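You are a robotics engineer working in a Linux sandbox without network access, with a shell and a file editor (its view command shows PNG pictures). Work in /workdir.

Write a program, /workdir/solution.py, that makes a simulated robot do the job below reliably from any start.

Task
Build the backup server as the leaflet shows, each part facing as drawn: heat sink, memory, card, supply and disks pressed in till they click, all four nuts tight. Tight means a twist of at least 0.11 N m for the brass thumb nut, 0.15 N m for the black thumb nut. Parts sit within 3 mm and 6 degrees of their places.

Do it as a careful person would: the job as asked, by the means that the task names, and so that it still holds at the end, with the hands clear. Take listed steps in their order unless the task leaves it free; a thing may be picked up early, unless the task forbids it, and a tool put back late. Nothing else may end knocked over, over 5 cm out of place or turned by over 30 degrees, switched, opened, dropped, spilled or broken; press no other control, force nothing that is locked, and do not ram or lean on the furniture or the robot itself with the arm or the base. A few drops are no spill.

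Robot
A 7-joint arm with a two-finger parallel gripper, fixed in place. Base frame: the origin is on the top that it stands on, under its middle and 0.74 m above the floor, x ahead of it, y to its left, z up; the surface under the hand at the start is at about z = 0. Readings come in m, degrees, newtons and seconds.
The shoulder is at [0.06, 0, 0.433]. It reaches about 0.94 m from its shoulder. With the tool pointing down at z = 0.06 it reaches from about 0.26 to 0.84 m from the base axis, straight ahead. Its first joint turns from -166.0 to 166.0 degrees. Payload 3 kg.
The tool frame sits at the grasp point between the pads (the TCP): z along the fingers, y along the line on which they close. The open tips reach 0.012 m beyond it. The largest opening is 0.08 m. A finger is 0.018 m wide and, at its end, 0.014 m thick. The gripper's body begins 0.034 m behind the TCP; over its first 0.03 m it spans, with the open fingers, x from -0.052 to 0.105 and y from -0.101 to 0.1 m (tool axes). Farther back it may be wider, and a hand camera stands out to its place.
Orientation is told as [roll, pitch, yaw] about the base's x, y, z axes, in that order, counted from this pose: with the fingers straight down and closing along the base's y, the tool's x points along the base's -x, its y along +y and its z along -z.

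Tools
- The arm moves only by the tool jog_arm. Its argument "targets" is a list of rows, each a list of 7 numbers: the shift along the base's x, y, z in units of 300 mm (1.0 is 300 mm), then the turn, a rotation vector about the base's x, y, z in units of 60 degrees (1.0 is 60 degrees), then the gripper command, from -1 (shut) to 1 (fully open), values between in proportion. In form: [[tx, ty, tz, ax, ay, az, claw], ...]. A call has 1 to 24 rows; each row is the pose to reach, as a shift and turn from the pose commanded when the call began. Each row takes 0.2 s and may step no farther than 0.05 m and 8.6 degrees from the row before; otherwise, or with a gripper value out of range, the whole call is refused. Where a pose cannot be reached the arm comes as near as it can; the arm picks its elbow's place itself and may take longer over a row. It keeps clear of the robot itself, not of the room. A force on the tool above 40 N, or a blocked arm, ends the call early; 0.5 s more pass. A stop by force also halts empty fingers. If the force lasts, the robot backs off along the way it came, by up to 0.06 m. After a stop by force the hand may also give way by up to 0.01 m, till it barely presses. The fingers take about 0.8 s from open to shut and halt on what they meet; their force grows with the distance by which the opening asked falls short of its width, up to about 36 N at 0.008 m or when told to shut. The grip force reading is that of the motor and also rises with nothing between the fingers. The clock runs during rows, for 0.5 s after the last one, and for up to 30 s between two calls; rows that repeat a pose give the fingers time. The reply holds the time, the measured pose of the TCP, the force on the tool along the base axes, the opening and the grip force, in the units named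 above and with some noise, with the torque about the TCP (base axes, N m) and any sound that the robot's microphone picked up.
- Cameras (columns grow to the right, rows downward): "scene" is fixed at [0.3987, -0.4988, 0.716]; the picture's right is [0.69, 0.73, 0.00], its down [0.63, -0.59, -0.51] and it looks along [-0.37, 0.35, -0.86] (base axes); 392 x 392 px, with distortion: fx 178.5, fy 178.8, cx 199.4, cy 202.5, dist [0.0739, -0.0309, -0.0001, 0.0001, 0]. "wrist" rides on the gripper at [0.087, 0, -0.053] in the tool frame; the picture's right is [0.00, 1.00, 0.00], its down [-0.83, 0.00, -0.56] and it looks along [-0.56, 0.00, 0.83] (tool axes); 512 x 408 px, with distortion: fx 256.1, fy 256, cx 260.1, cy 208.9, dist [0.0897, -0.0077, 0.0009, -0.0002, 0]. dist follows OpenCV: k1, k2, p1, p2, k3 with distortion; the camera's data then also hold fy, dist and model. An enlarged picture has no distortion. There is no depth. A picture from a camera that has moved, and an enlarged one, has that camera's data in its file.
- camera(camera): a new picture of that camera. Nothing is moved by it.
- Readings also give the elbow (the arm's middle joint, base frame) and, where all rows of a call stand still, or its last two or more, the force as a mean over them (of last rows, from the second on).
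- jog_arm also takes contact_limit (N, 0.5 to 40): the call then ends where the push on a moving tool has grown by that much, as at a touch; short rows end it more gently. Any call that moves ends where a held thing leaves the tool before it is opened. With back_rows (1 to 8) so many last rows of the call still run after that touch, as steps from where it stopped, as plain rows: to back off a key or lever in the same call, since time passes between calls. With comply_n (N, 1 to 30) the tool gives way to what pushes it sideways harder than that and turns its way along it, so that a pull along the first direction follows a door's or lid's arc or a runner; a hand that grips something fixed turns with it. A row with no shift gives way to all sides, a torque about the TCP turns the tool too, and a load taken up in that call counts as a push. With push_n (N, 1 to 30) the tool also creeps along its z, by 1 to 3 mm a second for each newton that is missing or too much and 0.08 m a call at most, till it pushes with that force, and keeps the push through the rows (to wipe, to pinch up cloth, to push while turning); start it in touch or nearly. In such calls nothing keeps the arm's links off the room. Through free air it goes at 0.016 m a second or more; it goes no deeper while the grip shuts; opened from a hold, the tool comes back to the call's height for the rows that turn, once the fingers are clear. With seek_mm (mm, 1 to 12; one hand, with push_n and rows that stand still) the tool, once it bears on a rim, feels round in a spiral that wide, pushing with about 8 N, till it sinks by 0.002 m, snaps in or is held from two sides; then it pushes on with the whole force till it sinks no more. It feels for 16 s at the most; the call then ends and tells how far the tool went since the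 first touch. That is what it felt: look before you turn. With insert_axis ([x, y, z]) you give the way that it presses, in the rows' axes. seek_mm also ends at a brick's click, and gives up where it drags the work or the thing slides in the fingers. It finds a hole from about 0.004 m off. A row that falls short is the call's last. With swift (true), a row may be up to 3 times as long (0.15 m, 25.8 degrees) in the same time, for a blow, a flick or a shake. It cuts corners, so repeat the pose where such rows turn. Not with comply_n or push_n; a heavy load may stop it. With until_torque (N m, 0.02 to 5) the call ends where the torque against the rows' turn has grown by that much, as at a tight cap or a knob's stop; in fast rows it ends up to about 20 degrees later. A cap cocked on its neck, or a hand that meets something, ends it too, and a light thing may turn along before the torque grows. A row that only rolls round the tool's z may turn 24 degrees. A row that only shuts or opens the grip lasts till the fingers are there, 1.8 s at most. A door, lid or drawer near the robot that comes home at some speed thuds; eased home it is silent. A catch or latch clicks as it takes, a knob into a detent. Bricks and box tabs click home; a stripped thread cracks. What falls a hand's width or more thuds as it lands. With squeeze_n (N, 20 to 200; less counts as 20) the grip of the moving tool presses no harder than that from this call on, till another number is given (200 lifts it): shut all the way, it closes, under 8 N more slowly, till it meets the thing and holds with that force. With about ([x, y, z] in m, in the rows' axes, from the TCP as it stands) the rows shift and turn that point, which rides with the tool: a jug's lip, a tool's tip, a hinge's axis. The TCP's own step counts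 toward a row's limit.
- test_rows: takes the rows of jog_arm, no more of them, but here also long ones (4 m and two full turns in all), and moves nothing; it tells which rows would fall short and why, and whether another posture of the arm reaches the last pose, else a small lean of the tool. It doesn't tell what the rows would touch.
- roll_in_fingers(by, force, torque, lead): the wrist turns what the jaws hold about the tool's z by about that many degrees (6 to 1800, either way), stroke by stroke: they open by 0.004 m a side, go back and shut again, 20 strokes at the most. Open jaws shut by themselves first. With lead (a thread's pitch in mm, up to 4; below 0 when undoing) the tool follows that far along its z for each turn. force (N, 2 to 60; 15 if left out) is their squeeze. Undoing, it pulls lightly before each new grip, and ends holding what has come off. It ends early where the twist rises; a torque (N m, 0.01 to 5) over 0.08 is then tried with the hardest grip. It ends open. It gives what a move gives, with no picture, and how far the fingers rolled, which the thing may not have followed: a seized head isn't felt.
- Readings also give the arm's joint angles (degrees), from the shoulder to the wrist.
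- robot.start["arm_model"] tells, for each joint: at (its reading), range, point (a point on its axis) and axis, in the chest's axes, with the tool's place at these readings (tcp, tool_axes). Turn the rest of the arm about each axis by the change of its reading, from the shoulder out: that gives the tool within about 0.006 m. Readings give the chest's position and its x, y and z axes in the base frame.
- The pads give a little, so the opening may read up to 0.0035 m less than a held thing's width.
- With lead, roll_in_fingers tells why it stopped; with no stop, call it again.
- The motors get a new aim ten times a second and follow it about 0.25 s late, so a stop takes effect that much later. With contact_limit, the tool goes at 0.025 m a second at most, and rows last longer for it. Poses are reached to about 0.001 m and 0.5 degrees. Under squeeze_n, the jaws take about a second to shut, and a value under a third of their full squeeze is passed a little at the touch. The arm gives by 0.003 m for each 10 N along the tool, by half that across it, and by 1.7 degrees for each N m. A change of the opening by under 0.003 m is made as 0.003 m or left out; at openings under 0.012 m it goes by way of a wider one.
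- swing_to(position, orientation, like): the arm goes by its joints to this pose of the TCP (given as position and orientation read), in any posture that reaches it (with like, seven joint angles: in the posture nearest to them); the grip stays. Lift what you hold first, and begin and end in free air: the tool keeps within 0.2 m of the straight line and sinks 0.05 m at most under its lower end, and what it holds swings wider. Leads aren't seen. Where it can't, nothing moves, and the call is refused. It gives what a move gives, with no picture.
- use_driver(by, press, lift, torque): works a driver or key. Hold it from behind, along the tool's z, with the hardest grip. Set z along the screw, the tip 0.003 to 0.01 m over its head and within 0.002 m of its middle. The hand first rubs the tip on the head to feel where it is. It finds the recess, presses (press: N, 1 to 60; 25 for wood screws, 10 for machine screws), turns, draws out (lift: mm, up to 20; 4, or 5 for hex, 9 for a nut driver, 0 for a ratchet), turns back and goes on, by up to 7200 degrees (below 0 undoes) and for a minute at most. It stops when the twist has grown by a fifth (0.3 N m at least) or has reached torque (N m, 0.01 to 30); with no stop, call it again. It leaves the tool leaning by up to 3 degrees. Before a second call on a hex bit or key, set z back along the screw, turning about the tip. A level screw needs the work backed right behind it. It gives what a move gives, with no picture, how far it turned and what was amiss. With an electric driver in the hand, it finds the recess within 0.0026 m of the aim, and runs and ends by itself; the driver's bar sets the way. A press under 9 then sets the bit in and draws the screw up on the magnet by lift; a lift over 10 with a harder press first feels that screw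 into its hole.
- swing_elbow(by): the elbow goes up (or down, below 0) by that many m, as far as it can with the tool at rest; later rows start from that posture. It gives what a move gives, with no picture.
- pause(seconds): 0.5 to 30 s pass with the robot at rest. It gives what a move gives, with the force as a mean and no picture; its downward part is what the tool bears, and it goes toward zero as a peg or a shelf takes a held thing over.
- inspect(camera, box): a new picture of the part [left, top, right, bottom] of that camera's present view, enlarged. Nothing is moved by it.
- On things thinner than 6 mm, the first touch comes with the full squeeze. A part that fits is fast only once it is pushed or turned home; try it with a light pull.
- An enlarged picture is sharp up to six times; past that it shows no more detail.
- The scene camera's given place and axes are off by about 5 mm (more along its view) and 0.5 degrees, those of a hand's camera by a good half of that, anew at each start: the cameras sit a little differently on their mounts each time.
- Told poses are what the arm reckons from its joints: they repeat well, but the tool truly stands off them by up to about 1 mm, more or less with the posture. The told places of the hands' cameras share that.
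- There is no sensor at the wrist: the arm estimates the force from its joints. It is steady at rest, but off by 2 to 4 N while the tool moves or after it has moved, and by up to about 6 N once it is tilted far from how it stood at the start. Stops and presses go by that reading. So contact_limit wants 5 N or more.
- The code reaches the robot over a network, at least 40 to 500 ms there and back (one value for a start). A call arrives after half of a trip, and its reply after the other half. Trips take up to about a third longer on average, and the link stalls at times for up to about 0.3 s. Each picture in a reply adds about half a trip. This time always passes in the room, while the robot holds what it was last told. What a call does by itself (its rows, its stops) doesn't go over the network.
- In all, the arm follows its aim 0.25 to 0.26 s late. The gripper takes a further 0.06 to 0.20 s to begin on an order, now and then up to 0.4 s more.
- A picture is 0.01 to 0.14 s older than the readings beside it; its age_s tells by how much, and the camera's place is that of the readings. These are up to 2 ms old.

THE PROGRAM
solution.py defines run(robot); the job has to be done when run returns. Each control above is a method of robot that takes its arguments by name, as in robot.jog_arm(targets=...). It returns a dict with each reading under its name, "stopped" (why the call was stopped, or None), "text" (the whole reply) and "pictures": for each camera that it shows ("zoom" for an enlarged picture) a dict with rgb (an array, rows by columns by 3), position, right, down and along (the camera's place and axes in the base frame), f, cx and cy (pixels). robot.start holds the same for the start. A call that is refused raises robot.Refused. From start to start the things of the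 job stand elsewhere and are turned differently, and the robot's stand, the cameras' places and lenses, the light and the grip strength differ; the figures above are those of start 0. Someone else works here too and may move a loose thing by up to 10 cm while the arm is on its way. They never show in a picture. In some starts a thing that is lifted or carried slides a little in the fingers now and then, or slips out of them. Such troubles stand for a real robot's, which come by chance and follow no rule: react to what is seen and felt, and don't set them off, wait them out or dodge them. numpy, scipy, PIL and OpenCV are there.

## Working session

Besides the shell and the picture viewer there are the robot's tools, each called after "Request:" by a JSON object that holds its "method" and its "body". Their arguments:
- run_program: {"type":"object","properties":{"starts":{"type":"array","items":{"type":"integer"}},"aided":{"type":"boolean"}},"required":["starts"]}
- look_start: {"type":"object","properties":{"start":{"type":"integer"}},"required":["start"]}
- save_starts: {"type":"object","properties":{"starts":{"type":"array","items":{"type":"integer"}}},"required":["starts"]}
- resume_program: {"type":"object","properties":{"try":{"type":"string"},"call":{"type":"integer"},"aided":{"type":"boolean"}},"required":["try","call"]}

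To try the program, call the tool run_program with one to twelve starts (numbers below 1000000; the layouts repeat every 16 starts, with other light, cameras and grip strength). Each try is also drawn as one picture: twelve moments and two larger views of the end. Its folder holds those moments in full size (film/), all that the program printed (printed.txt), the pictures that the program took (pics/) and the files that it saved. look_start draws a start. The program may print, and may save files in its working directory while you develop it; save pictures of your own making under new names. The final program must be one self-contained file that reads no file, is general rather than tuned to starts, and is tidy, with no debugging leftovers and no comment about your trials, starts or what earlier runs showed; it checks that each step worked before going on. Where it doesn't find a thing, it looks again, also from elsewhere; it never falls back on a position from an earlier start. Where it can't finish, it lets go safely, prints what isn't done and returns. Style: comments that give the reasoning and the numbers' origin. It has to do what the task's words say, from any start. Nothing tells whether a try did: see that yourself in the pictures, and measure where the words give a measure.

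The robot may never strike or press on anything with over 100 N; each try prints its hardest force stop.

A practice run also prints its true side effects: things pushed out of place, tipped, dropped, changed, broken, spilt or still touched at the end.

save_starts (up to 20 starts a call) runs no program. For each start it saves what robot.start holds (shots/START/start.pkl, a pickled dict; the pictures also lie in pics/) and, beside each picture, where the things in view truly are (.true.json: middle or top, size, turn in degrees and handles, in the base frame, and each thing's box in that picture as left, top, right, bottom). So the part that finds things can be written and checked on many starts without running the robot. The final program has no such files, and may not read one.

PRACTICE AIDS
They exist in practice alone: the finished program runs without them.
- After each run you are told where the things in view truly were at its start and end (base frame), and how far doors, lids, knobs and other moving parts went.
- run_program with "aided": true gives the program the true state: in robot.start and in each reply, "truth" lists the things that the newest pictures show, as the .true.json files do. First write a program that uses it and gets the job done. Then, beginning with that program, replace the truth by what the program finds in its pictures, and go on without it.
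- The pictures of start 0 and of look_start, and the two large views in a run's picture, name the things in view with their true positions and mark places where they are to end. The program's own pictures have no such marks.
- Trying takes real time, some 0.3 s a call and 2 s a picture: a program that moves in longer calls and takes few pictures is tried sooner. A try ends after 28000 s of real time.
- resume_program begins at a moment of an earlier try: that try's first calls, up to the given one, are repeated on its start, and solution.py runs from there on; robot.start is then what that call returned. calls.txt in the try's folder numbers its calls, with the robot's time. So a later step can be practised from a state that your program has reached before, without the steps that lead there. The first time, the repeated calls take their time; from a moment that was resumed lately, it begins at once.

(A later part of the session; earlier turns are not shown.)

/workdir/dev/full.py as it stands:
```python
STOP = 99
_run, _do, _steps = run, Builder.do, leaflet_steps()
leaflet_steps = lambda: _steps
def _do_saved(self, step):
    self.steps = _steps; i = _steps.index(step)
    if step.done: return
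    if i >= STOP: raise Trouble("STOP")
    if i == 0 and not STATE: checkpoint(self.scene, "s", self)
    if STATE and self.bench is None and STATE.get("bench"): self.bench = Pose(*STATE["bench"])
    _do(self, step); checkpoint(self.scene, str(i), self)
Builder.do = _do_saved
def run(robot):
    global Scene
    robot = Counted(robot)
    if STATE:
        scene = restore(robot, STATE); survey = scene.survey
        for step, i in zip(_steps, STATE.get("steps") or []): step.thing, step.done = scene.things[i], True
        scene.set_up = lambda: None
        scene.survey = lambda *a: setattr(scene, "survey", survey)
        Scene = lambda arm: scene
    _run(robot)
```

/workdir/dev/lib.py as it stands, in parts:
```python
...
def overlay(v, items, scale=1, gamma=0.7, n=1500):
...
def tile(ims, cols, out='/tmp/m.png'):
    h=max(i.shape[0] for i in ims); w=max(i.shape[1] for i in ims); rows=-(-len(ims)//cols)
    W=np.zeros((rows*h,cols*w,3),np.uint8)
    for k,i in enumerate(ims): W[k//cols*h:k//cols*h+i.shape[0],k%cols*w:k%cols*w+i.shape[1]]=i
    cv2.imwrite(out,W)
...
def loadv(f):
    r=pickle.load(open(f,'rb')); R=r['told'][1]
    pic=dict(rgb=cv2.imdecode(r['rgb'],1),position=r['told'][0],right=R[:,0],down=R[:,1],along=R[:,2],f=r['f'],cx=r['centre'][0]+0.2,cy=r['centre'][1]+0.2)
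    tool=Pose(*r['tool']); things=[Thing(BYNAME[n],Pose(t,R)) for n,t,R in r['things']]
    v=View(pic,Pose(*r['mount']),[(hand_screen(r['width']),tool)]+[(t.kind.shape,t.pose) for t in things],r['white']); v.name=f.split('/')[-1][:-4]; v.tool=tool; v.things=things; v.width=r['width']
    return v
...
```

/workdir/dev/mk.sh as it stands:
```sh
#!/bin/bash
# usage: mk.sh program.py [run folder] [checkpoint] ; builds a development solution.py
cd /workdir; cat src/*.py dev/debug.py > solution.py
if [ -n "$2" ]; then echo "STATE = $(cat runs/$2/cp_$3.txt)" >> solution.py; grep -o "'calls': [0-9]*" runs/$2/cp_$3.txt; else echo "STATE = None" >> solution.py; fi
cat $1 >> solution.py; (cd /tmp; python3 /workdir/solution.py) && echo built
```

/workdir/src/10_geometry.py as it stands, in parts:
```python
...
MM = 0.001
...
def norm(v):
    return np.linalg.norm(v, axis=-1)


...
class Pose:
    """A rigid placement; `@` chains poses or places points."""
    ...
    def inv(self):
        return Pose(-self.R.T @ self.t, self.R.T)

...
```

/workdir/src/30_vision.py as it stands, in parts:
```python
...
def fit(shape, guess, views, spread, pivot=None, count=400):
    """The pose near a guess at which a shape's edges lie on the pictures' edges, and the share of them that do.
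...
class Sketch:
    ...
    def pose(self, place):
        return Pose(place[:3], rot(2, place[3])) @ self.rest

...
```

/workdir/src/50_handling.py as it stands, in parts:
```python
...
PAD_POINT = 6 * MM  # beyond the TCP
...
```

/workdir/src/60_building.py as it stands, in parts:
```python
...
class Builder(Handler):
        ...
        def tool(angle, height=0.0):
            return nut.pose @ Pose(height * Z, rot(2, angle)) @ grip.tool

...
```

View /tmp/m.png

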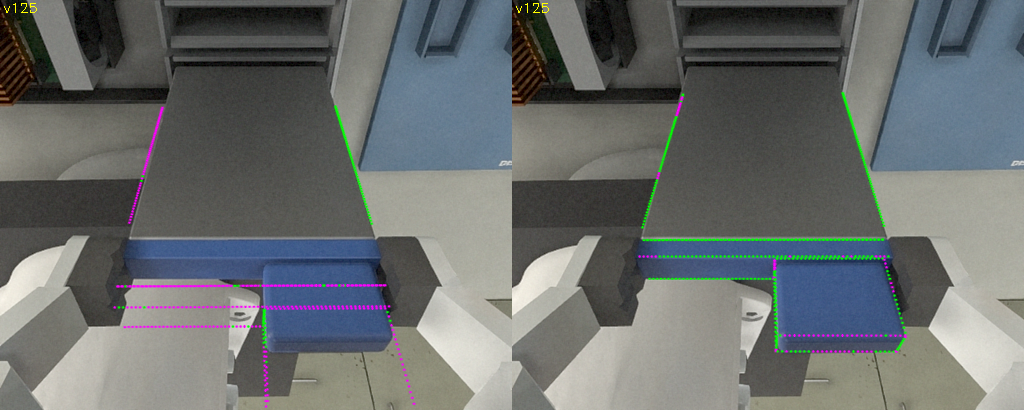

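```bash
cd /workdir && export OPENBLAS_NUM_THREADS=1 && cat > /tmp/t_bare.py <<'E'
exec(open('/workdir/dev/lib.py').read())
import re,copy
def bare(shape):
    s=copy.copy(shape); k=np.array([c is not None for c in s.colours]); s.centres,s.halves,s.is_round=s.centres[k],s.halves[k],s.is_round[k]; s.colours=[c for c in s.colours if c]; return s
ims=[]
for run in ('033_start4','033_start8','030_start3','032_start3'):
    for name in re.findall(r'load (v\d+)',open(f'/workdir/runs/{run}/log.txt').read()):
        v=loadv(f'/workdir/runs/{run}/{name}.pkl')
        t=min(v.things,key=lambda t:norm(t.middle-v.tool.t))
        if None not in t.kind.shape.colours: continue
        v.screens=[(a,p) for a,p in v.screens if p is not t.pose]
        pads=t.pose.inv@v.tool@Pose(PAD_POINT*Z)
        a,sa=fit(t.kind.shape,t.pose,[v],(0.7,0.7,0.5,0.7,0.8,1.1),pads); B=bare(t.kind.shape)
        b,sb=fit(B,t.pose,[v],(0.7,0.7,0.5,0.7,0.8,1.1),pads)
        print(run,name,t.kind.name,round(sa,2),round(sb,2),(t.pose.inv@a).t/MM,(t.pose.inv@b).t/MM)
        if 'disk' in t.kind.name or len(ims)<4: ims.append(overlay(v,[(B,b)]))
tile(ims[:12],4)
E
python3 /tmp/t_bare.py
```

```text
033_start4 v101 memory module 0.64 0.67 [-0.74  -0.258  0.116] [-0.758 -0.179  0.137]
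033_start4 v105 memory module 0.53 0.59 [-0.323 -0.005 -0.052] [-0.324 -0.112 -0.07 ]
033_start4 v109 card 0.8 0.77 [-0.062 -1.119 -0.387] [-0.086 -0.996 -0.343]
033_start4 v117 fan 0.94 0.93 [ 0.508  1.053 -0.085] [ 0.508  1.153 -0.048]
033_start4 v121 fan 0.82 0.83 [-0.92  0.23 -0.17] [-0.919  0.017 -0.068]
033_start4 v125 blue disk 0.42 0.38 [ 1.056 -3.121 -1.742] [ 0.955 -2.764 -1.765]
033_start4 v127 blue disk 0.57 0.49 [ 0.368 -1.565 -0.377] [ 0.095 -0.48   0.14 ]
033_start4 v129 blue disk 0.56 0.53 [-0.326 -1.548 -0.584] [-2.054  3.395  0.257]
033_start4 v131 blue disk 0.55 0.56 [ 0.451 -1.236 -0.613] [ 1.257 -3.357 -0.744]
033_start4 v133 blue disk 0.56 0.57 [ 0.129 -1.55  -0.613] [ 0.888 -3.287 -0.403]
033_start4 v135 blue disk 0.56 0.58 [ 0.888 -1.61  -0.787] [ 1.873 -3.889 -0.531]
033_start4 v137 blue disk 0.65 0.62 [ 0.08  -0.902 -0.095] [ 0.132 -1.019 -0.147]
033_start4 v140 blue disk 0.7 0.64 [-0.252  1.232  0.204] [-0.026  0.581 -0.281]
033_start4 v144 orange disk 0.72 0.69 [0.058 0.327 0.278] [0.1   0.353 0.213]
033_start4 v148 blue disk 0.71 0.66 [0.588 0.671 0.063] [0.517 0.625 0.025]
033_start4 v152 blue disk 0.67 0.64 [0.286 0.247 0.033] [0.297 0.2   0.033]
033_start4 v156 orange disk 0.72 0.75 [-0.333 -0.51  -0.561] [-0.36  -0.313 -0.711]
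033_start8 v094 memory module 0.62 0.68 [-0.6    0.264 -0.246] [-0.601  0.395 -0.236]
033_start8 v098 memory module 0.65 0.69 [-0.959  0.251  0.02 ] [-0.955  0.351  0.022]
033_start8 v102 card 0.75 0.71 [ 0.175 -0.961 -0.258] [ 0.367 -0.583 -0.074]
033_start8 v111 fan 0.75 0.7 [ 0.204  0.604 -0.034] [ 0.227  0.463 -0.084]
030_start3 v099 blue disk 0.76 0.71 [-0.802  0.238 -0.406] [-0.863  0.284 -0.38 ]
030_start3 v103 orange disk 0.75 0.7 [ 0.074 -0.097 -0.598] [ 0.077  0.043 -0.538]
030_start3 v107 blue disk 0.72 0.68 [-0.024  0.083  0.05 ] [-0.015  0.139  0.058]
030_start3 v111 blue disk 0.72 0.69 [0.336 0.183 0.043] [0.357 0.13  0.025]
030_start3 v115 orange disk 0.8 0.77 [ 0.069  0.086 -0.28 ] [ 0.084  0.168 -0.236]
030_start3 v119 blue disk 0.81 0.81 [ 0.219 -0.225  0.294] [ 0.269 -0.423  0.224]
```

View /tmp/m.png

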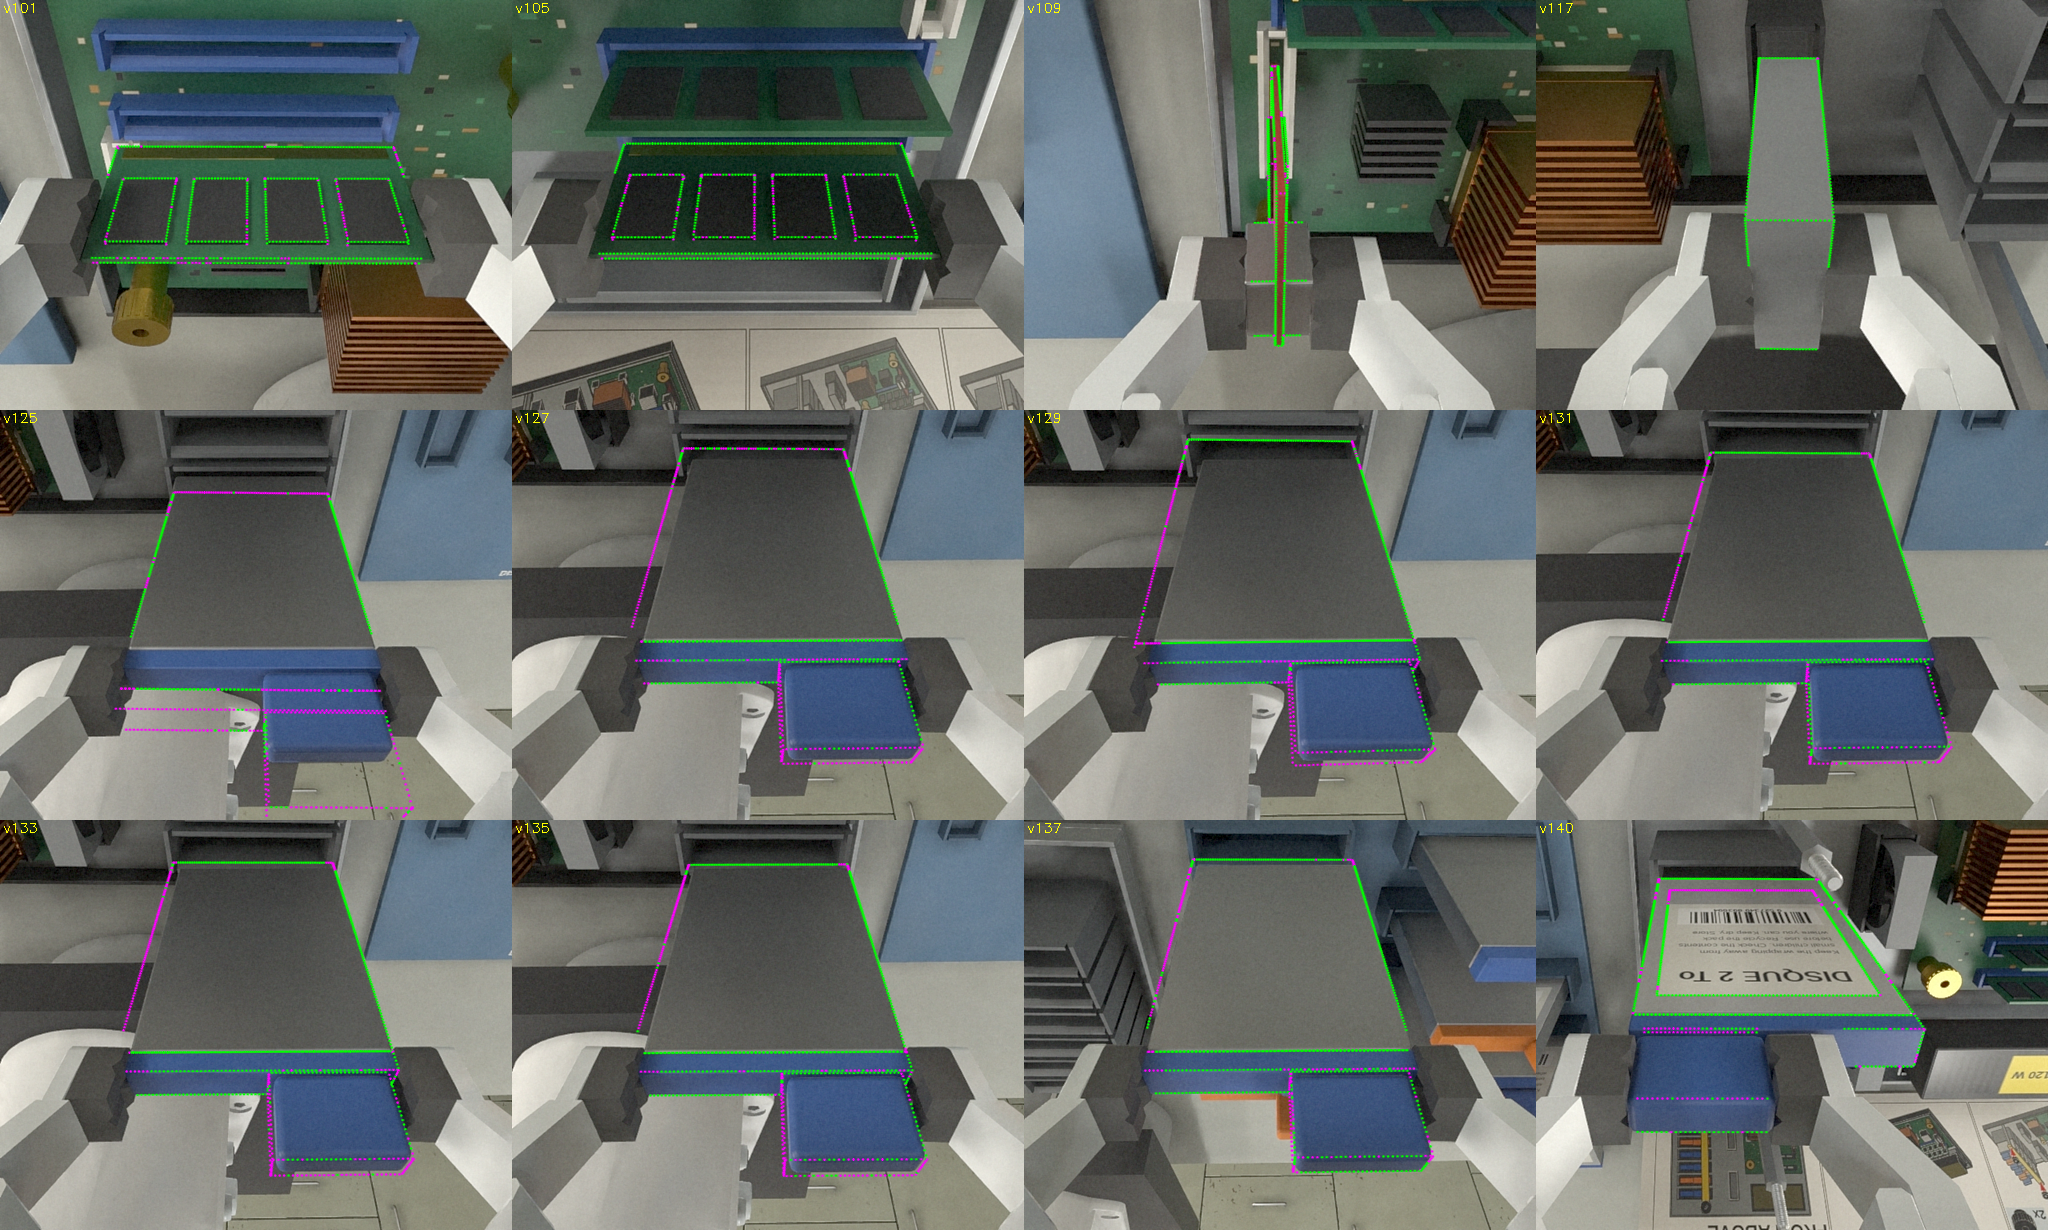

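```bash
cd /workdir && rm -rf src_034 && cp -r src src_034 && dev/mk.sh dev/full.py
```

```text
built
```

Request:
{"method": "run_program", "body": {"starts": [0,1,2,4,7,8,9,13]}}

```text
start 0: the program ran to its end; ended at 2004 s after 1101 calls; force stops 0; side effects: none; picture: runs/034_start0/film.png
truly, at the start (base frame, m): server chassis middle [0.313, -0.047, 0.065], turned -90.0 degrees; mainboard middle [0.366, 0.332, 0.02], turned -91.0 degrees; processor middle [0.212, 0.365, 0.019], turned -91.0 degrees; cooling fan middle [0.275, -0.255, 0.033], turned -90.0 degrees; cooling fan middle [0.275, -0.31, 0.033], turned -90.0 degrees; clamp bar middle [0.325, -0.468, 0.013], turned -90.0 degrees; heat sink middle [0.211, 0.295, 0.024], turned -91.0 degrees; network card middle [0.294, 0.194, 0.031], turned -91.0 degrees; power supply middle [0.187, -0.298, 0.028], turned -90.0 degrees; hard disk middle [0.391, -0.275, 0.068], turned -90.0 degrees; hard disk middle [0.345, -0.275, 0.068], turned -90.0 degrees; hard disk middle [0.437, -0.275, 0.068], turned -90.0 degrees; hard disk middle [0.437, -0.38, 0.068], turned -90.0 degrees; hard disk middle [0.391, -0.38, 0.068], turned -90.0 degrees; hard disk middle [0.345, -0.38, 0.068], turned -90.0 degrees; black thumb nut middle [0.243, -0.359, 0.017], turned -136.0 degrees
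truly, at the end (base frame, m): server chassis middle [0.314, -0.05, 0.065], turned -90.0 degrees; mainboard middle [0.281, 0.033, 0.027], turned -90.0 degrees; cooling fan middle [0.366, -0.062, 0.033], turned -90.0 degrees; cooling fan middle [0.266, -0.062, 0.033], turned -90.0 degrees; clamp bar middle [0.315, -0.125, 0.114], turned -90.0 degrees; brass thumb nut middle [0.231, 0.085, 0.029], turned -115.0 degrees; brass thumb nut middle [0.325, -0.021, 0.029], turned -77.0 degrees; heat sink middle [0.251, 0.001, 0.04], turned -90.0 degrees; memory module middle [0.332, 0.049, 0.033], turned -90.0 degrees; memory module middle [0.309, 0.049, 0.033], turned -89.0 degrees; network card middle [0.277, 0.085, 0.041], turned -90.0 degrees; power supply middle [0.389, 0.035, 0.028], turned -90.0 degrees; hard disk middle [0.303, -0.15, 0.068], turned -90.0 degrees; hard disk middle [0.277, -0.15, 0.068], turned -89.0 degrees; hard disk middle [0.329, -0.15, 0.068], turned -90.0 degrees; hard disk middle [0.381, -0.15, 0.068], turned -90.0 degrees
orange disk: the arm stopped on its way: stopped in row 6: the held thing left the tool; the commanded pose is now the measured one
black thumb nut: the black thumb nut is not down on its seat yet
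black thumb nut: the black thumb nut is not seen on its stud
black thumb nut: the black thumb nut is not seen on its stud
black thumb nut: the black thumb nut is not seen on its stud
black thumb nut: no room to turn the black thumb nut
black thumb nut: no room to turn the black thumb nut
black thumb nut: no room to turn the black thumb nut
black thumb nut: no room to turn the black thumb nut
black thumb nut: no room to turn the black thumb nut
black thumb nut: no room to turn the black thumb nut
Stopped: gave up on the black thumb nut
Not done: black thumb nut, black thumb nut

start 1: the program ran to its end; ended at 1979 s after 1204 calls; force stops 1, the hardest at 45 N; side effects: none; picture: runs/034_start1/film.png
truly, at the start (base frame, m): server chassis middle [0.32, -0.035, 0.065], turned -87.0 degrees; mainboard middle [0.365, 0.335, 0.02], turned -90.0 degrees; cooling fan middle [0.275, -0.255, 0.033], turned -90.0 degrees; cooling fan middle [0.275, -0.31, 0.033], turned -90.0 degrees; clamp bar middle [0.325, -0.468, 0.013], turned -90.0 degrees; brass thumb nut middle [0.111, 0.333, 0.009], turned -69.0 degrees; memory module middle [0.41, 0.195, 0.023], turned -90.0 degrees; memory module middle [0.36, 0.195, 0.023], turned -90.0 degrees; power supply middle [0.187, -0.298, 0.028], turned -90.0 degrees; hard disk middle [0.391, -0.275, 0.068], turned -90.0 degrees; hard disk middle [0.345, -0.275, 0.068], turned -90.0 degrees; hard disk middle [0.437, -0.275, 0.068], turned -90.0 degrees; hard disk middle [0.437, -0.38, 0.068], turned -90.0 degrees; hard disk middle [0.391, -0.38, 0.068], turned -90.0 degrees; hard disk middle [0.345, -0.38, 0.068], turned -90.0 degrees; black thumb nut middle [0.246, -0.429, 0.017], turned -148.0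 degrees
truly, at the end (base frame, m): server chassis middle [0.317, -0.036, 0.065], turned -88.0 degrees; mainboard middle [0.281, 0.044, 0.027], turned -88.0 degrees; cooling fan middle [0.369, -0.046, 0.033], turned -88.0 degrees; cooling fan middle [0.269, -0.05, 0.033], turned -88.0 degrees; clamp bar middle [0.322, -0.112, 0.114], turned -88.0 degrees; brass thumb nut middle [0.327, -0.007, 0.029], turned -136.0 degrees; brass thumb nut middle [0.228, 0.095, 0.029], turned -57.0 degrees; heat sink middle [0.252, 0.011, 0.04], turned -87.0 degrees; memory module middle [0.308, 0.061, 0.033], turned -88.0 degrees; memory module middle [0.331, 0.062, 0.033], turned -88.0 degrees; network card middle [0.275, 0.096, 0.041], turned -87.0 degrees; power supply middle [0.388, 0.052, 0.028], turned -88.0 degrees; hard disk middle [0.388, -0.134, 0.068], turned -88.0 degrees; hard disk middle [0.284, -0.138, 0.068], turned -87.0 degrees; hard disk middle [0.336, -0.136, 0.068], turned -88.0 degrees; hard disk middle [0.31, -0.137, 0.068], turned -87.0 degrees
brass thumb nut: the brass thumb nut is no longer where it was
blue disk: the arm stopped on its way: stopped in row 2: the force on the tool passed its limit at 45 N (the readings are from after the stop); the commanded pose is now the measured one
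black thumb nut: the black thumb nut is not down on its seat yet
black thumb nut: the black thumb nut is not down on its seat yet
black thumb nut: the black thumb nut is not seen on its stud
black thumb nut: no room to turn the black thumb nut
black thumb nut: no room to turn the black thumb nut
black thumb nut: no room to turn the black thumb nut
black thumb nut: no room to turn the black thumb nut
black thumb nut: no room to turn the black thumb nut
black thumb nut: no room to turn the black thumb nut
black thumb nut: no room to turn the black thumb nut
Stopped: gave up on the black thumb nut
Not done: black thumb nut, black thumb nut

start 2: the program ran to its end; ended at 1917 s after 1204 calls; force stops 0; side effects: none; picture: runs/034_start2/film.png
truly, at the start (base frame, m): server chassis middle [0.319, 0.002, 0.065], turned -93.0 degrees; mainboard middle [0.365, 0.385, 0.02], turned -90.0 degrees; processor middle [0.21, 0.415, 0.019], turned -90.0 degrees; cooling fan middle [0.275, -0.205, 0.033], turned -90.0 degrees; cooling fan middle [0.275, -0.26, 0.033], turned -90.0 degrees; clamp bar middle [0.396, -0.408, 0.013], turned -101.0 degrees; brass thumb nut middle [0.104, 0.244, 0.009], turned -39.0 degrees; brass thumb nut middle [0.205, 0.23, 0.019], turned -90.0 degrees; heat sink middle [0.21, 0.345, 0.024], turned -90.0 degrees; memory module middle [0.41, 0.245, 0.023], turned -90.0 degrees; memory module middle [0.36, 0.245, 0.023], turned -90.0 degrees; network card middle [0.295, 0.245, 0.031], turned -90.0 degrees; power supply middle [0.187, -0.248, 0.028], turned -90.0 degrees; hard disk middle [0.391, -0.225, 0.068], turned -90.0 degrees; hard disk middle [0.345, -0.225, 0.068], turned -90.0 degrees; hard disk middle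 [0.437, -0.225, 0.068], turned -90.0 degrees
truly, at the end (base frame, m): server chassis middle [0.32, 0.0, 0.065], turned -93.0 degrees; mainboard middle [0.291, 0.084, 0.027], turned -93.0 degrees; cooling fan middle [0.371, -0.014, 0.033], turned -93.0 degrees; cooling fan middle [0.271, -0.009, 0.033], turned -93.0 degrees; clamp bar middle [0.318, -0.075, 0.114], turned -93.0 degrees; brass thumb nut middle [0.243, 0.14, 0.029], turned 83.0 degrees; brass thumb nut middle [0.332, 0.029, 0.029], turned -113.0 degrees; heat sink middle [0.259, 0.054, 0.04], turned -93.0 degrees; memory module middle [0.343, 0.097, 0.033], turned -93.0 degrees; memory module middle [0.32, 0.099, 0.033], turned -93.0 degrees; network card middle [0.29, 0.136, 0.041], turned -93.0 degrees; power supply middle [0.398, 0.081, 0.028], turned -93.0 degrees; hard disk middle [0.329, -0.1, 0.068], turned -93.0 degrees; hard disk middle [0.277, -0.097, 0.068], turned -93.0 degrees; hard disk middle [0.381, -0.103, 0.068], turned -93.0 degrees; hard disk middle [0.251, -0.096, 0.068], turned -93.0 degrees
brass thumb nut: the fingers did not close on the brass thumb nut
brass thumb nut: the brass thumb nut is no longer where it was
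black thumb nut: the black thumb nut is not down on its seat yet
black thumb nut: the black thumb nut is not seen on its stud
black thumb nut: the black thumb nut is not seen on its stud
black thumb nut: no room to turn the black thumb nut
black thumb nut: no room to turn the black thumb nut
black thumb nut: no room to turn the black thumb nut
black thumb nut: no room to turn the black thumb nut
black thumb nut: no room to turn the black thumb nut
black thumb nut: no room to turn the black thumb nut
black thumb nut: no room to turn the black thumb nut
Stopped: gave up on the black thumb nut
Not done: black thumb nut, black thumb nut

start 4: the program crashed; ended at 1457 s after 861 calls; force stops 3, the hardest at 59 N; side effects: none; picture: runs/034_start4/film.png
truly, at the start (base frame, m): server chassis middle [0.276, 0.01, 0.065], turned -90.0 degrees; mainboard middle [0.315, 0.385, 0.02], turned -90.0 degrees; processor middle [0.16, 0.415, 0.019], turned -90.0 degrees; cooling fan middle [0.225, -0.205, 0.033], turned -90.0 degrees; cooling fan middle [0.245, -0.345, 0.033], turned -64.0 degrees; clamp bar middle [0.275, -0.418, 0.013], turned -90.0 degrees; brass thumb nut middle [0.155, 0.28, 0.019], turned -90.0 degrees; brass thumb nut middle [0.155, 0.23, 0.019], turned -90.0 degrees; heat sink middle [0.052, 0.283, 0.016], turned 89.0 degrees; memory module middle [0.36, 0.245, 0.023], turned -90.0 degrees; memory module middle [0.31, 0.245, 0.023], turned -90.0 degrees; network card middle [0.245, 0.245, 0.031], turned -90.0 degrees; power supply middle [0.137, -0.248, 0.028], turned -90.0 degrees; hard disk middle [0.341, -0.225, 0.068], turned -90.0 degrees; hard disk middle [0.295, -0.225, 0.068], turned -90.0 degrees; hard disk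 middle [0.387, -0.225, 0.068], turned -90.0 degrees
truly, at the end (base frame, m): server chassis middle [0.277, 0.01, 0.065], turned -91.0 degrees; mainboard middle [0.244, 0.092, 0.026], turned -91.0 degrees; cooling fan middle [0.225, -0.205, 0.033], turned -90.0 degrees; cooling fan middle [0.228, -0.002, 0.033], turned 89.0 degrees; clamp bar middle [0.275, -0.418, 0.013], turned -90.0 degrees; brass thumb nut middle [0.195, 0.145, 0.029], turned -133.0 degrees; brass thumb nut middle [0.288, 0.038, 0.029], turned -133.0 degrees; heat sink middle [0.213, 0.06, 0.04], turned 89.0 degrees; memory module middle [0.295, 0.107, 0.033], turned -91.0 degrees; memory module middle [0.272, 0.107, 0.033], turned -91.0 degrees; network card middle [0.241, 0.144, 0.041], turned -91.0 degrees; power supply middle [0.352, 0.094, 0.028], turned -90.0 degrees; hard disk middle [0.341, -0.225, 0.068], turned -90.0 degrees; hard disk middle [0.295, -0.225, 0.068], turned -90.0 degrees; hard disk middle [0.387, -0.225, 0.068], turned -90.0 degrees; hard disk middle [0.387, -0.33, 0.068], turned -90.0 degrees
brass thumb nut: the arm stopped in a stroke: stopped in row 4: the force on the tool passed its limit at 43 N (the readings are from after the stop); the commanded pose is now the measured one
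fan: the fan slipped out
fan: the fingers did not close on the fan
fan: the fingers did not close on the fan
Traceback (most recent call last):
  File "solution.py", line 2176, in run
    _run(robot)
    ~~~~^^^^^^^
  File "solution.py", line 2091, in run
    builder.do(step)
    ~~~~~~~~~~^^^^^^
  File "solution.py", line 2165, in _do_saved
    _do(self, step); checkpoint(self.scene, str(i), self)
    ~~~^^^^^^^^^^^^
  File "solution.py", line 2053, in do
    self.put_in(step)
    ~~~~~~~~~~~^^^^^^
  File "solution.py", line 1882, in put_in
    goal = self.fetch(choices[0], goals, step.entry)
  File "solution.py", line 1777, in fetch
    stopover = poses and self.pick(thing, poses, depth, True)
                         ~~~~~~~~~^^^^^^^^^^^^^^^^^^^^^^^^^^^
  File "solution.py", line 1607, in pick
    choice = self.choose(thing, options, goals, entry)
  File "solution.py", line 1578, in choose
    LOG("choose", thing.kind.name, best, "cost", grip.cost, "width", grip.width / MM, "lean", round(math.degrees(math.asin(grip.tool.R[2, 0]))), "yaw", round(Pose(R=goal.R @ grip.tool.R @ DOWN).yaw), len(known))
                                                                                                                 ~~~~~~~~~^^^^^^^^^^^^^^^^^^^
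ValueError: math domain error

start 7: the program ran to its end; ended at 2455 s after 1505 calls; force stops 0; side effects: none; picture: runs/034_start7/film.png
truly, at the start (base frame, m): server chassis middle [0.276, 0.013, 0.065], turned -91.0 degrees; mainboard middle [0.315, 0.385, 0.02], turned -90.0 degrees; processor middle [0.16, 0.415, 0.019], turned -90.0 degrees; cooling fan middle [0.225, -0.205, 0.033], turned -90.0 degrees; cooling fan middle [0.263, -0.351, 0.033], turned 13.0 degrees; clamp bar middle [0.275, -0.418, 0.013], turned -90.0 degrees; brass thumb nut middle [0.089, 0.408, 0.012], turned -67.0 degrees; brass thumb nut middle [0.155, 0.23, 0.019], turned -90.0 degrees; heat sink middle [0.16, 0.345, 0.024], turned -90.0 degrees; memory module middle [0.36, 0.245, 0.023], turned -90.0 degrees; memory module middle [0.31, 0.245, 0.023], turned -90.0 degrees; network card middle [0.245, 0.245, 0.031], turned -90.0 degrees; power supply middle [0.06, -0.343, 0.026], turned -12.0 degrees; hard disk middle [0.341, -0.225, 0.068], turned -90.0 degrees; hard disk middle [0.295, -0.225, 0.068], turned -90.0 degrees; hard disk middle [0.387, -0.225, 0.068], turned -90.0 degrees
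truly, at the end (base frame, m): server chassis middle [0.279, 0.01, 0.065], turned -91.0 degrees; mainboard middle [0.247, 0.093, 0.027], turned -91.0 degrees; cooling fan middle [0.33, -0.003, 0.033], turned -91.0 degrees; cooling fan middle [0.231, -0.001, 0.033], turned 89.0 degrees; clamp bar middle [0.28, -0.067, 0.114], turned -91.0 degrees; brass thumb nut middle [0.198, 0.146, 0.029], turned -91.0 degrees; brass thumb nut middle [0.29, 0.039, 0.029], turned -124.0 degrees; heat sink middle [0.216, 0.062, 0.04], turned -91.0 degrees; memory module middle [0.275, 0.108, 0.033], turned -91.0 degrees; memory module middle [0.298, 0.108, 0.033], turned -91.0 degrees; network card middle [0.244, 0.145, 0.041], turned -91.0 degrees; power supply middle [0.355, 0.094, 0.028], turned -91.0 degrees; hard disk middle [0.292, -0.09, 0.068], turned -91.0 degrees; hard disk middle [0.24, -0.089, 0.068], turned -91.0 degrees; hard disk middle [0.266, -0.09, 0.068], turned -91.0 degrees; hard disk middle [0.214, -0.089, 0.068], turned -91.0 degrees
heat sink: the arm stopped on its way: stopped in row 6: the held thing left the tool; the commanded pose is now the measured one
heat sink: the heat sink slipped out
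black thumb nut: the black thumb nut is not down on its seat yet
black thumb nut: the black thumb nut is not seen on its stud
black thumb nut: the chassis is not seen where it was
black thumb nut: the chassis is not seen where it was
black thumb nut: no room to turn the black thumb nut
black thumb nut: no room to turn the black thumb nut
black thumb nut: no room to turn the black thumb nut
black thumb nut: no room to turn the black thumb nut
black thumb nut: no room to turn the black thumb nut
black thumb nut: no room to turn the black thumb nut
Stopped: gave up on the black thumb nut
Not done: black thumb nut, black thumb nut

start 8: the program crashed; ended at 318 s after 272 calls; force stops 0; side effects: none; picture: runs/034_start8/film.png
truly, at the start (base frame, m): server chassis middle [0.349, -0.105, 0.065], turned -135.0 degrees; mainboard middle [0.636, 0.12, 0.02], turned -135.0 degrees; processor middle [0.548, 0.251, 0.019], turned -135.0 degrees; cooling fan middle [0.156, -0.233, 0.033], turned -135.0 degrees; cooling fan middle [0.072, -0.33, 0.033], turned -170.0 degrees; clamp bar middle [0.04, -0.419, 0.013], turned -135.0 degrees; heat sink middle [0.498, 0.202, 0.024], turned -135.0 degrees; memory module middle [0.569, -0.01, 0.023], turned -135.0 degrees; memory module middle [0.534, 0.025, 0.023], turned -135.0 degrees; network card middle [0.488, 0.071, 0.031], turned -135.0 degrees; power supply middle [0.063, -0.202, 0.028], turned -135.0 degrees; hard disk middle [0.224, -0.329, 0.068], turned -135.0 degrees; hard disk middle [0.191, -0.297, 0.068], turned -135.0 degrees; hard disk middle [0.256, -0.362, 0.068], turned -135.0 degrees; hard disk middle [0.182, -0.436, 0.068], turned -135.0 degrees; hard disk middle [0.149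, -0.404, 0.068], turned -135.0 degrees
truly, at the end (base frame, m): server chassis middle [0.349, -0.105, 0.065], turned -135.0 degrees; mainboard middle [0.383, -0.024, 0.027], turned -135.0 degrees; processor middle [0.548, 0.251, 0.019], turned -135.0 degrees; cooling fan middle [0.156, -0.233, 0.033], turned -135.0 degrees; cooling fan middle [0.072, -0.33, 0.033], turned -170.0 degrees; clamp bar middle [0.04, -0.419, 0.013], turned -135.0 degrees; brass thumb nut middle [0.359, 0.237, 0.009], turned 113.0 degrees; brass thumb nut middle [0.315, 0.206, 0.008], turned 133.0 degrees; heat sink middle [0.498, 0.202, 0.024], turned -135.0 degrees; memory module middle [0.569, -0.01, 0.023], turned -135.0 degrees; memory module middle [0.534, 0.025, 0.023], turned -135.0 degrees; network card middle [0.488, 0.071, 0.031], turned -135.0 degrees; power supply middle [0.063, -0.202, 0.028], turned -135.0 degrees; hard disk middle [0.224, -0.329, 0.068], turned -135.0 degrees; hard disk middle [0.191, -0.297, 0.068], turned -135.0 degrees; hard disk middle [0.256, -0.362, 0.068], turned -135.0 degrees
brass thumb nut: the brass thumb nut slipped out
Traceback (most recent call last):
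  File "solution.py", line 2176, in run
    _run(robot)
    ~~~~^^^^^^^
  File "solution.py", line 2091, in run
    builder.do(step)
    ~~~~~~~~~~^^^^^^
  File "solution.py", line 2165, in _do_saved
    _do(self, step); checkpoint(self.scene, str(i), self)
    ~~~^^^^^^^^^^^^
  File "solution.py", line 2053, in do
    self.put_in(step)
    ~~~~~~~~~~~^^^^^^
  File "solution.py", line 1882, in put_in
    goal = self.fetch(choices[0], goals, step.entry)
  File "solution.py", line 1777, in fetch
    stopover = poses and self.pick(thing, poses, depth, True)
                         ~~~~~~~~~^^^^^^^^^^^^^^^^^^^^^^^^^^^
  File "solution.py", line 1607, in pick
    choice = self.choose(thing, options, goals, entry)
  File "solution.py", line 1578, in choose
    LOG("choose", thing.kind.name, best, "cost", grip.cost, "width", grip.width / MM, "lean", round(math.degrees(math.asin(grip.tool.R[2, 0]))), "yaw", round(Pose(R=goal.R @ grip.tool.R @ DOWN).yaw), len(known))
                                                                                                                 ~~~~~~~~~^^^^^^^^^^^^^^^^^^^
ValueError: math domain error

start 9: the program ran to its end; ended at 2393 s after 1309 calls; force stops 2, the hardest at 40 N; side effects: none; picture: runs/034_start9/film.png
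truly, at the start (base frame, m): server chassis middle [0.263, -0.053, 0.065], turned -89.0 degrees; mainboard middle [0.315, 0.335, 0.02], turned -90.0 degrees; cooling fan middle [0.236, -0.391, 0.033], turned -137.0 degrees; cooling fan middle [0.225, -0.31, 0.033], turned -90.0 degrees; clamp bar middle [0.275, -0.468, 0.013], turned -90.0 degrees; brass thumb nut middle [0.052, 0.321, 0.009], turned -16.0 degrees; memory module middle [0.36, 0.195, 0.023], turned -90.0 degrees; memory module middle [0.31, 0.195, 0.023], turned -90.0 degrees; network card middle [0.245, 0.195, 0.031], turned -90.0 degrees; power supply middle [0.137, -0.298, 0.028], turned -90.0 degrees; hard disk middle [0.341, -0.275, 0.068], turned -90.0 degrees; hard disk middle [0.295, -0.275, 0.068], turned -90.0 degrees; hard disk middle [0.387, -0.275, 0.068], turned -90.0 degrees; hard disk middle [0.387, -0.38, 0.068], turned -90.0 degrees; hard disk middle [0.341, -0.38, 0.068], turned -90.0 degrees; hard disk middle [0.295, -0.38, 0.068], turned -90.0 degrees
truly, at the end (base frame, m): server chassis middle [0.263, -0.052, 0.065], turned -89.0 degrees; mainboard middle [0.228, 0.03, 0.026], turned -89.0 degrees; processor middle [0.396, 0.15, 0.011], turned -8.0 degrees; cooling fan middle [0.236, -0.391, 0.033], turned -137.0 degrees; cooling fan middle [0.225, -0.31, 0.033], turned -90.0 degrees; clamp bar middle [0.275, -0.468, 0.013], turned -90.0 degrees; brass thumb nut middle [0.273, -0.022, 0.029], turned -115.0 degrees; brass thumb nut middle [0.177, 0.082, 0.029], turned -137.0 degrees; memory module middle [0.36, 0.195, 0.023], turned -90.0 degrees; memory module middle [0.31, 0.195, 0.023], turned -90.0 degrees; network card middle [0.245, 0.195, 0.031], turned -90.0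 degrees; power supply middle [0.137, -0.298, 0.028], turned -90.0 degrees; hard disk middle [0.341, -0.275, 0.068], turned -90.0 degrees; hard disk middle [0.295, -0.275, 0.068], turned -90.0 degrees; hard disk middle [0.387, -0.275, 0.068], turned -90.0 degrees; hard disk middle [0.387, -0.38, 0.068], turned -90.0 degrees
processor: found no clear way to [ 0.2   -0.002  0.068]
processor: found no clear way to [ 0.2   -0.002  0.068]
processor: found no clear way to [ 0.201 -0.002  0.068]
processor: the processor is no longer where it was
processor: the processor is no longer where it was
processor: no grip suits the processor
processor: the arm stopped on its way: the held thing left the tool; the commanded pose is now the measured one
processor: the arm stopped on its way: stopped in row 6: the held thing left the tool; the commanded pose is now the measured one
processor: the fingers did not close on the processor
processor: the fingers did not close on the processor
Stopped: gave up on the processor
Not done: processor, heat sink, memory module, memory module, card, power supply, fan, fan, blue disk, orange disk, blue disk, blue disk, orange disk, blue disk, clamp bar, black thumb nut, black thumb nut

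start 13: the program ran to its end; ended at 2358 s after 1526 calls; force stops 0; side effects: none; picture: runs/034_start13/film.png
truly, at the start (base frame, m): server chassis middle [0.271, -0.001, 0.065], turned -87.0 degrees; mainboard middle [0.315, 0.391, 0.02], turned -91.0 degrees; processor middle [0.16, 0.425, 0.019], turned -91.0 degrees; cooling fan middle [0.225, -0.205, 0.033], turned -90.0 degrees; cooling fan middle [0.263, -0.312, 0.033], turned 177.0 degrees; clamp bar middle [0.275, -0.418, 0.013], turned -90.0 degrees; brass thumb nut middle [0.04, 0.312, 0.009], turned -70.0 degrees; brass thumb nut middle [0.151, 0.241, 0.019], turned -91.0 degrees; heat sink middle [0.159, 0.355, 0.024], turned -91.0 degrees; memory module middle [0.356, 0.25, 0.023], turned -91.0 degrees; memory module middle [0.306, 0.252, 0.023], turned -91.0 degrees; network card middle [0.241, 0.253, 0.031], turned -91.0 degrees; power supply middle [0.137, -0.248, 0.028], turned -90.0 degrees; hard disk middle [0.341, -0.225, 0.068], turned -90.0 degrees; hard disk middle [0.295, -0.225, 0.068], turned -90.0 degrees; hard disk middle [0.387, -0.225, 0.068], turned -90.0 degrees
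truly, at the end (base frame, m): server chassis middle [0.272, -0.001, 0.065], turned -87.0 degrees; mainboard middle [0.234, 0.079, 0.027], turned -87.0 degrees; cooling fan middle [0.324, -0.01, 0.033], turned -87.0 degrees; cooling fan middle [0.224, -0.015, 0.033], turned -87.0 degrees; clamp bar middle [0.278, -0.077, 0.114], turned -87.0 degrees; brass thumb nut middle [0.182, 0.13, 0.029], turned 149.0 degrees; brass thumb nut middle [0.281, 0.028, 0.029], turned -123.0 degrees; heat sink middle [0.205, 0.045, 0.04], turned -88.0 degrees; memory module middle [0.261, 0.096, 0.033], turned -87.0 degrees; memory module middle [0.284, 0.097, 0.033], turned -88.0 degrees; network card middle [0.227, 0.13, 0.041], turned -87.0 degrees; power supply middle [0.342, 0.087, 0.028], turned -87.0 degrees; hard disk middle [0.343, -0.098, 0.068], turned -88.0 degrees; hard disk middle [0.239, -0.103, 0.069], turned -87.0 degrees; hard disk middle [0.291, -0.1, 0.068], turned -88.0 degrees; hard disk middle [0.265, -0.101, 0.068], turned -88.0 degrees
brass thumb nut: the brass thumb nut is no longer where it was
fan: the arm stopped on its way: the held thing left the tool; the commanded pose is now the measured one
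black thumb nut: the black thumb nut is not seen on its stud
black thumb nut: the black thumb nut is not seen on its stud
black thumb nut: the black thumb nut is not seen on its stud
black thumb nut: the chassis is not seen where it was
black thumb nut: the chassis is not to be seen
black thumb nut: the black thumb nut is not seen on its stud
black thumb nut: no room to turn the black thumb nut
black thumb nut: no room to turn the black thumb nut
black thumb nut: no room to turn the black thumb nut
black thumb nut: no room to turn the black thumb nut
Stopped: gave up on the black thumb nut
Not done: black thumb nut, black thumb nut
```

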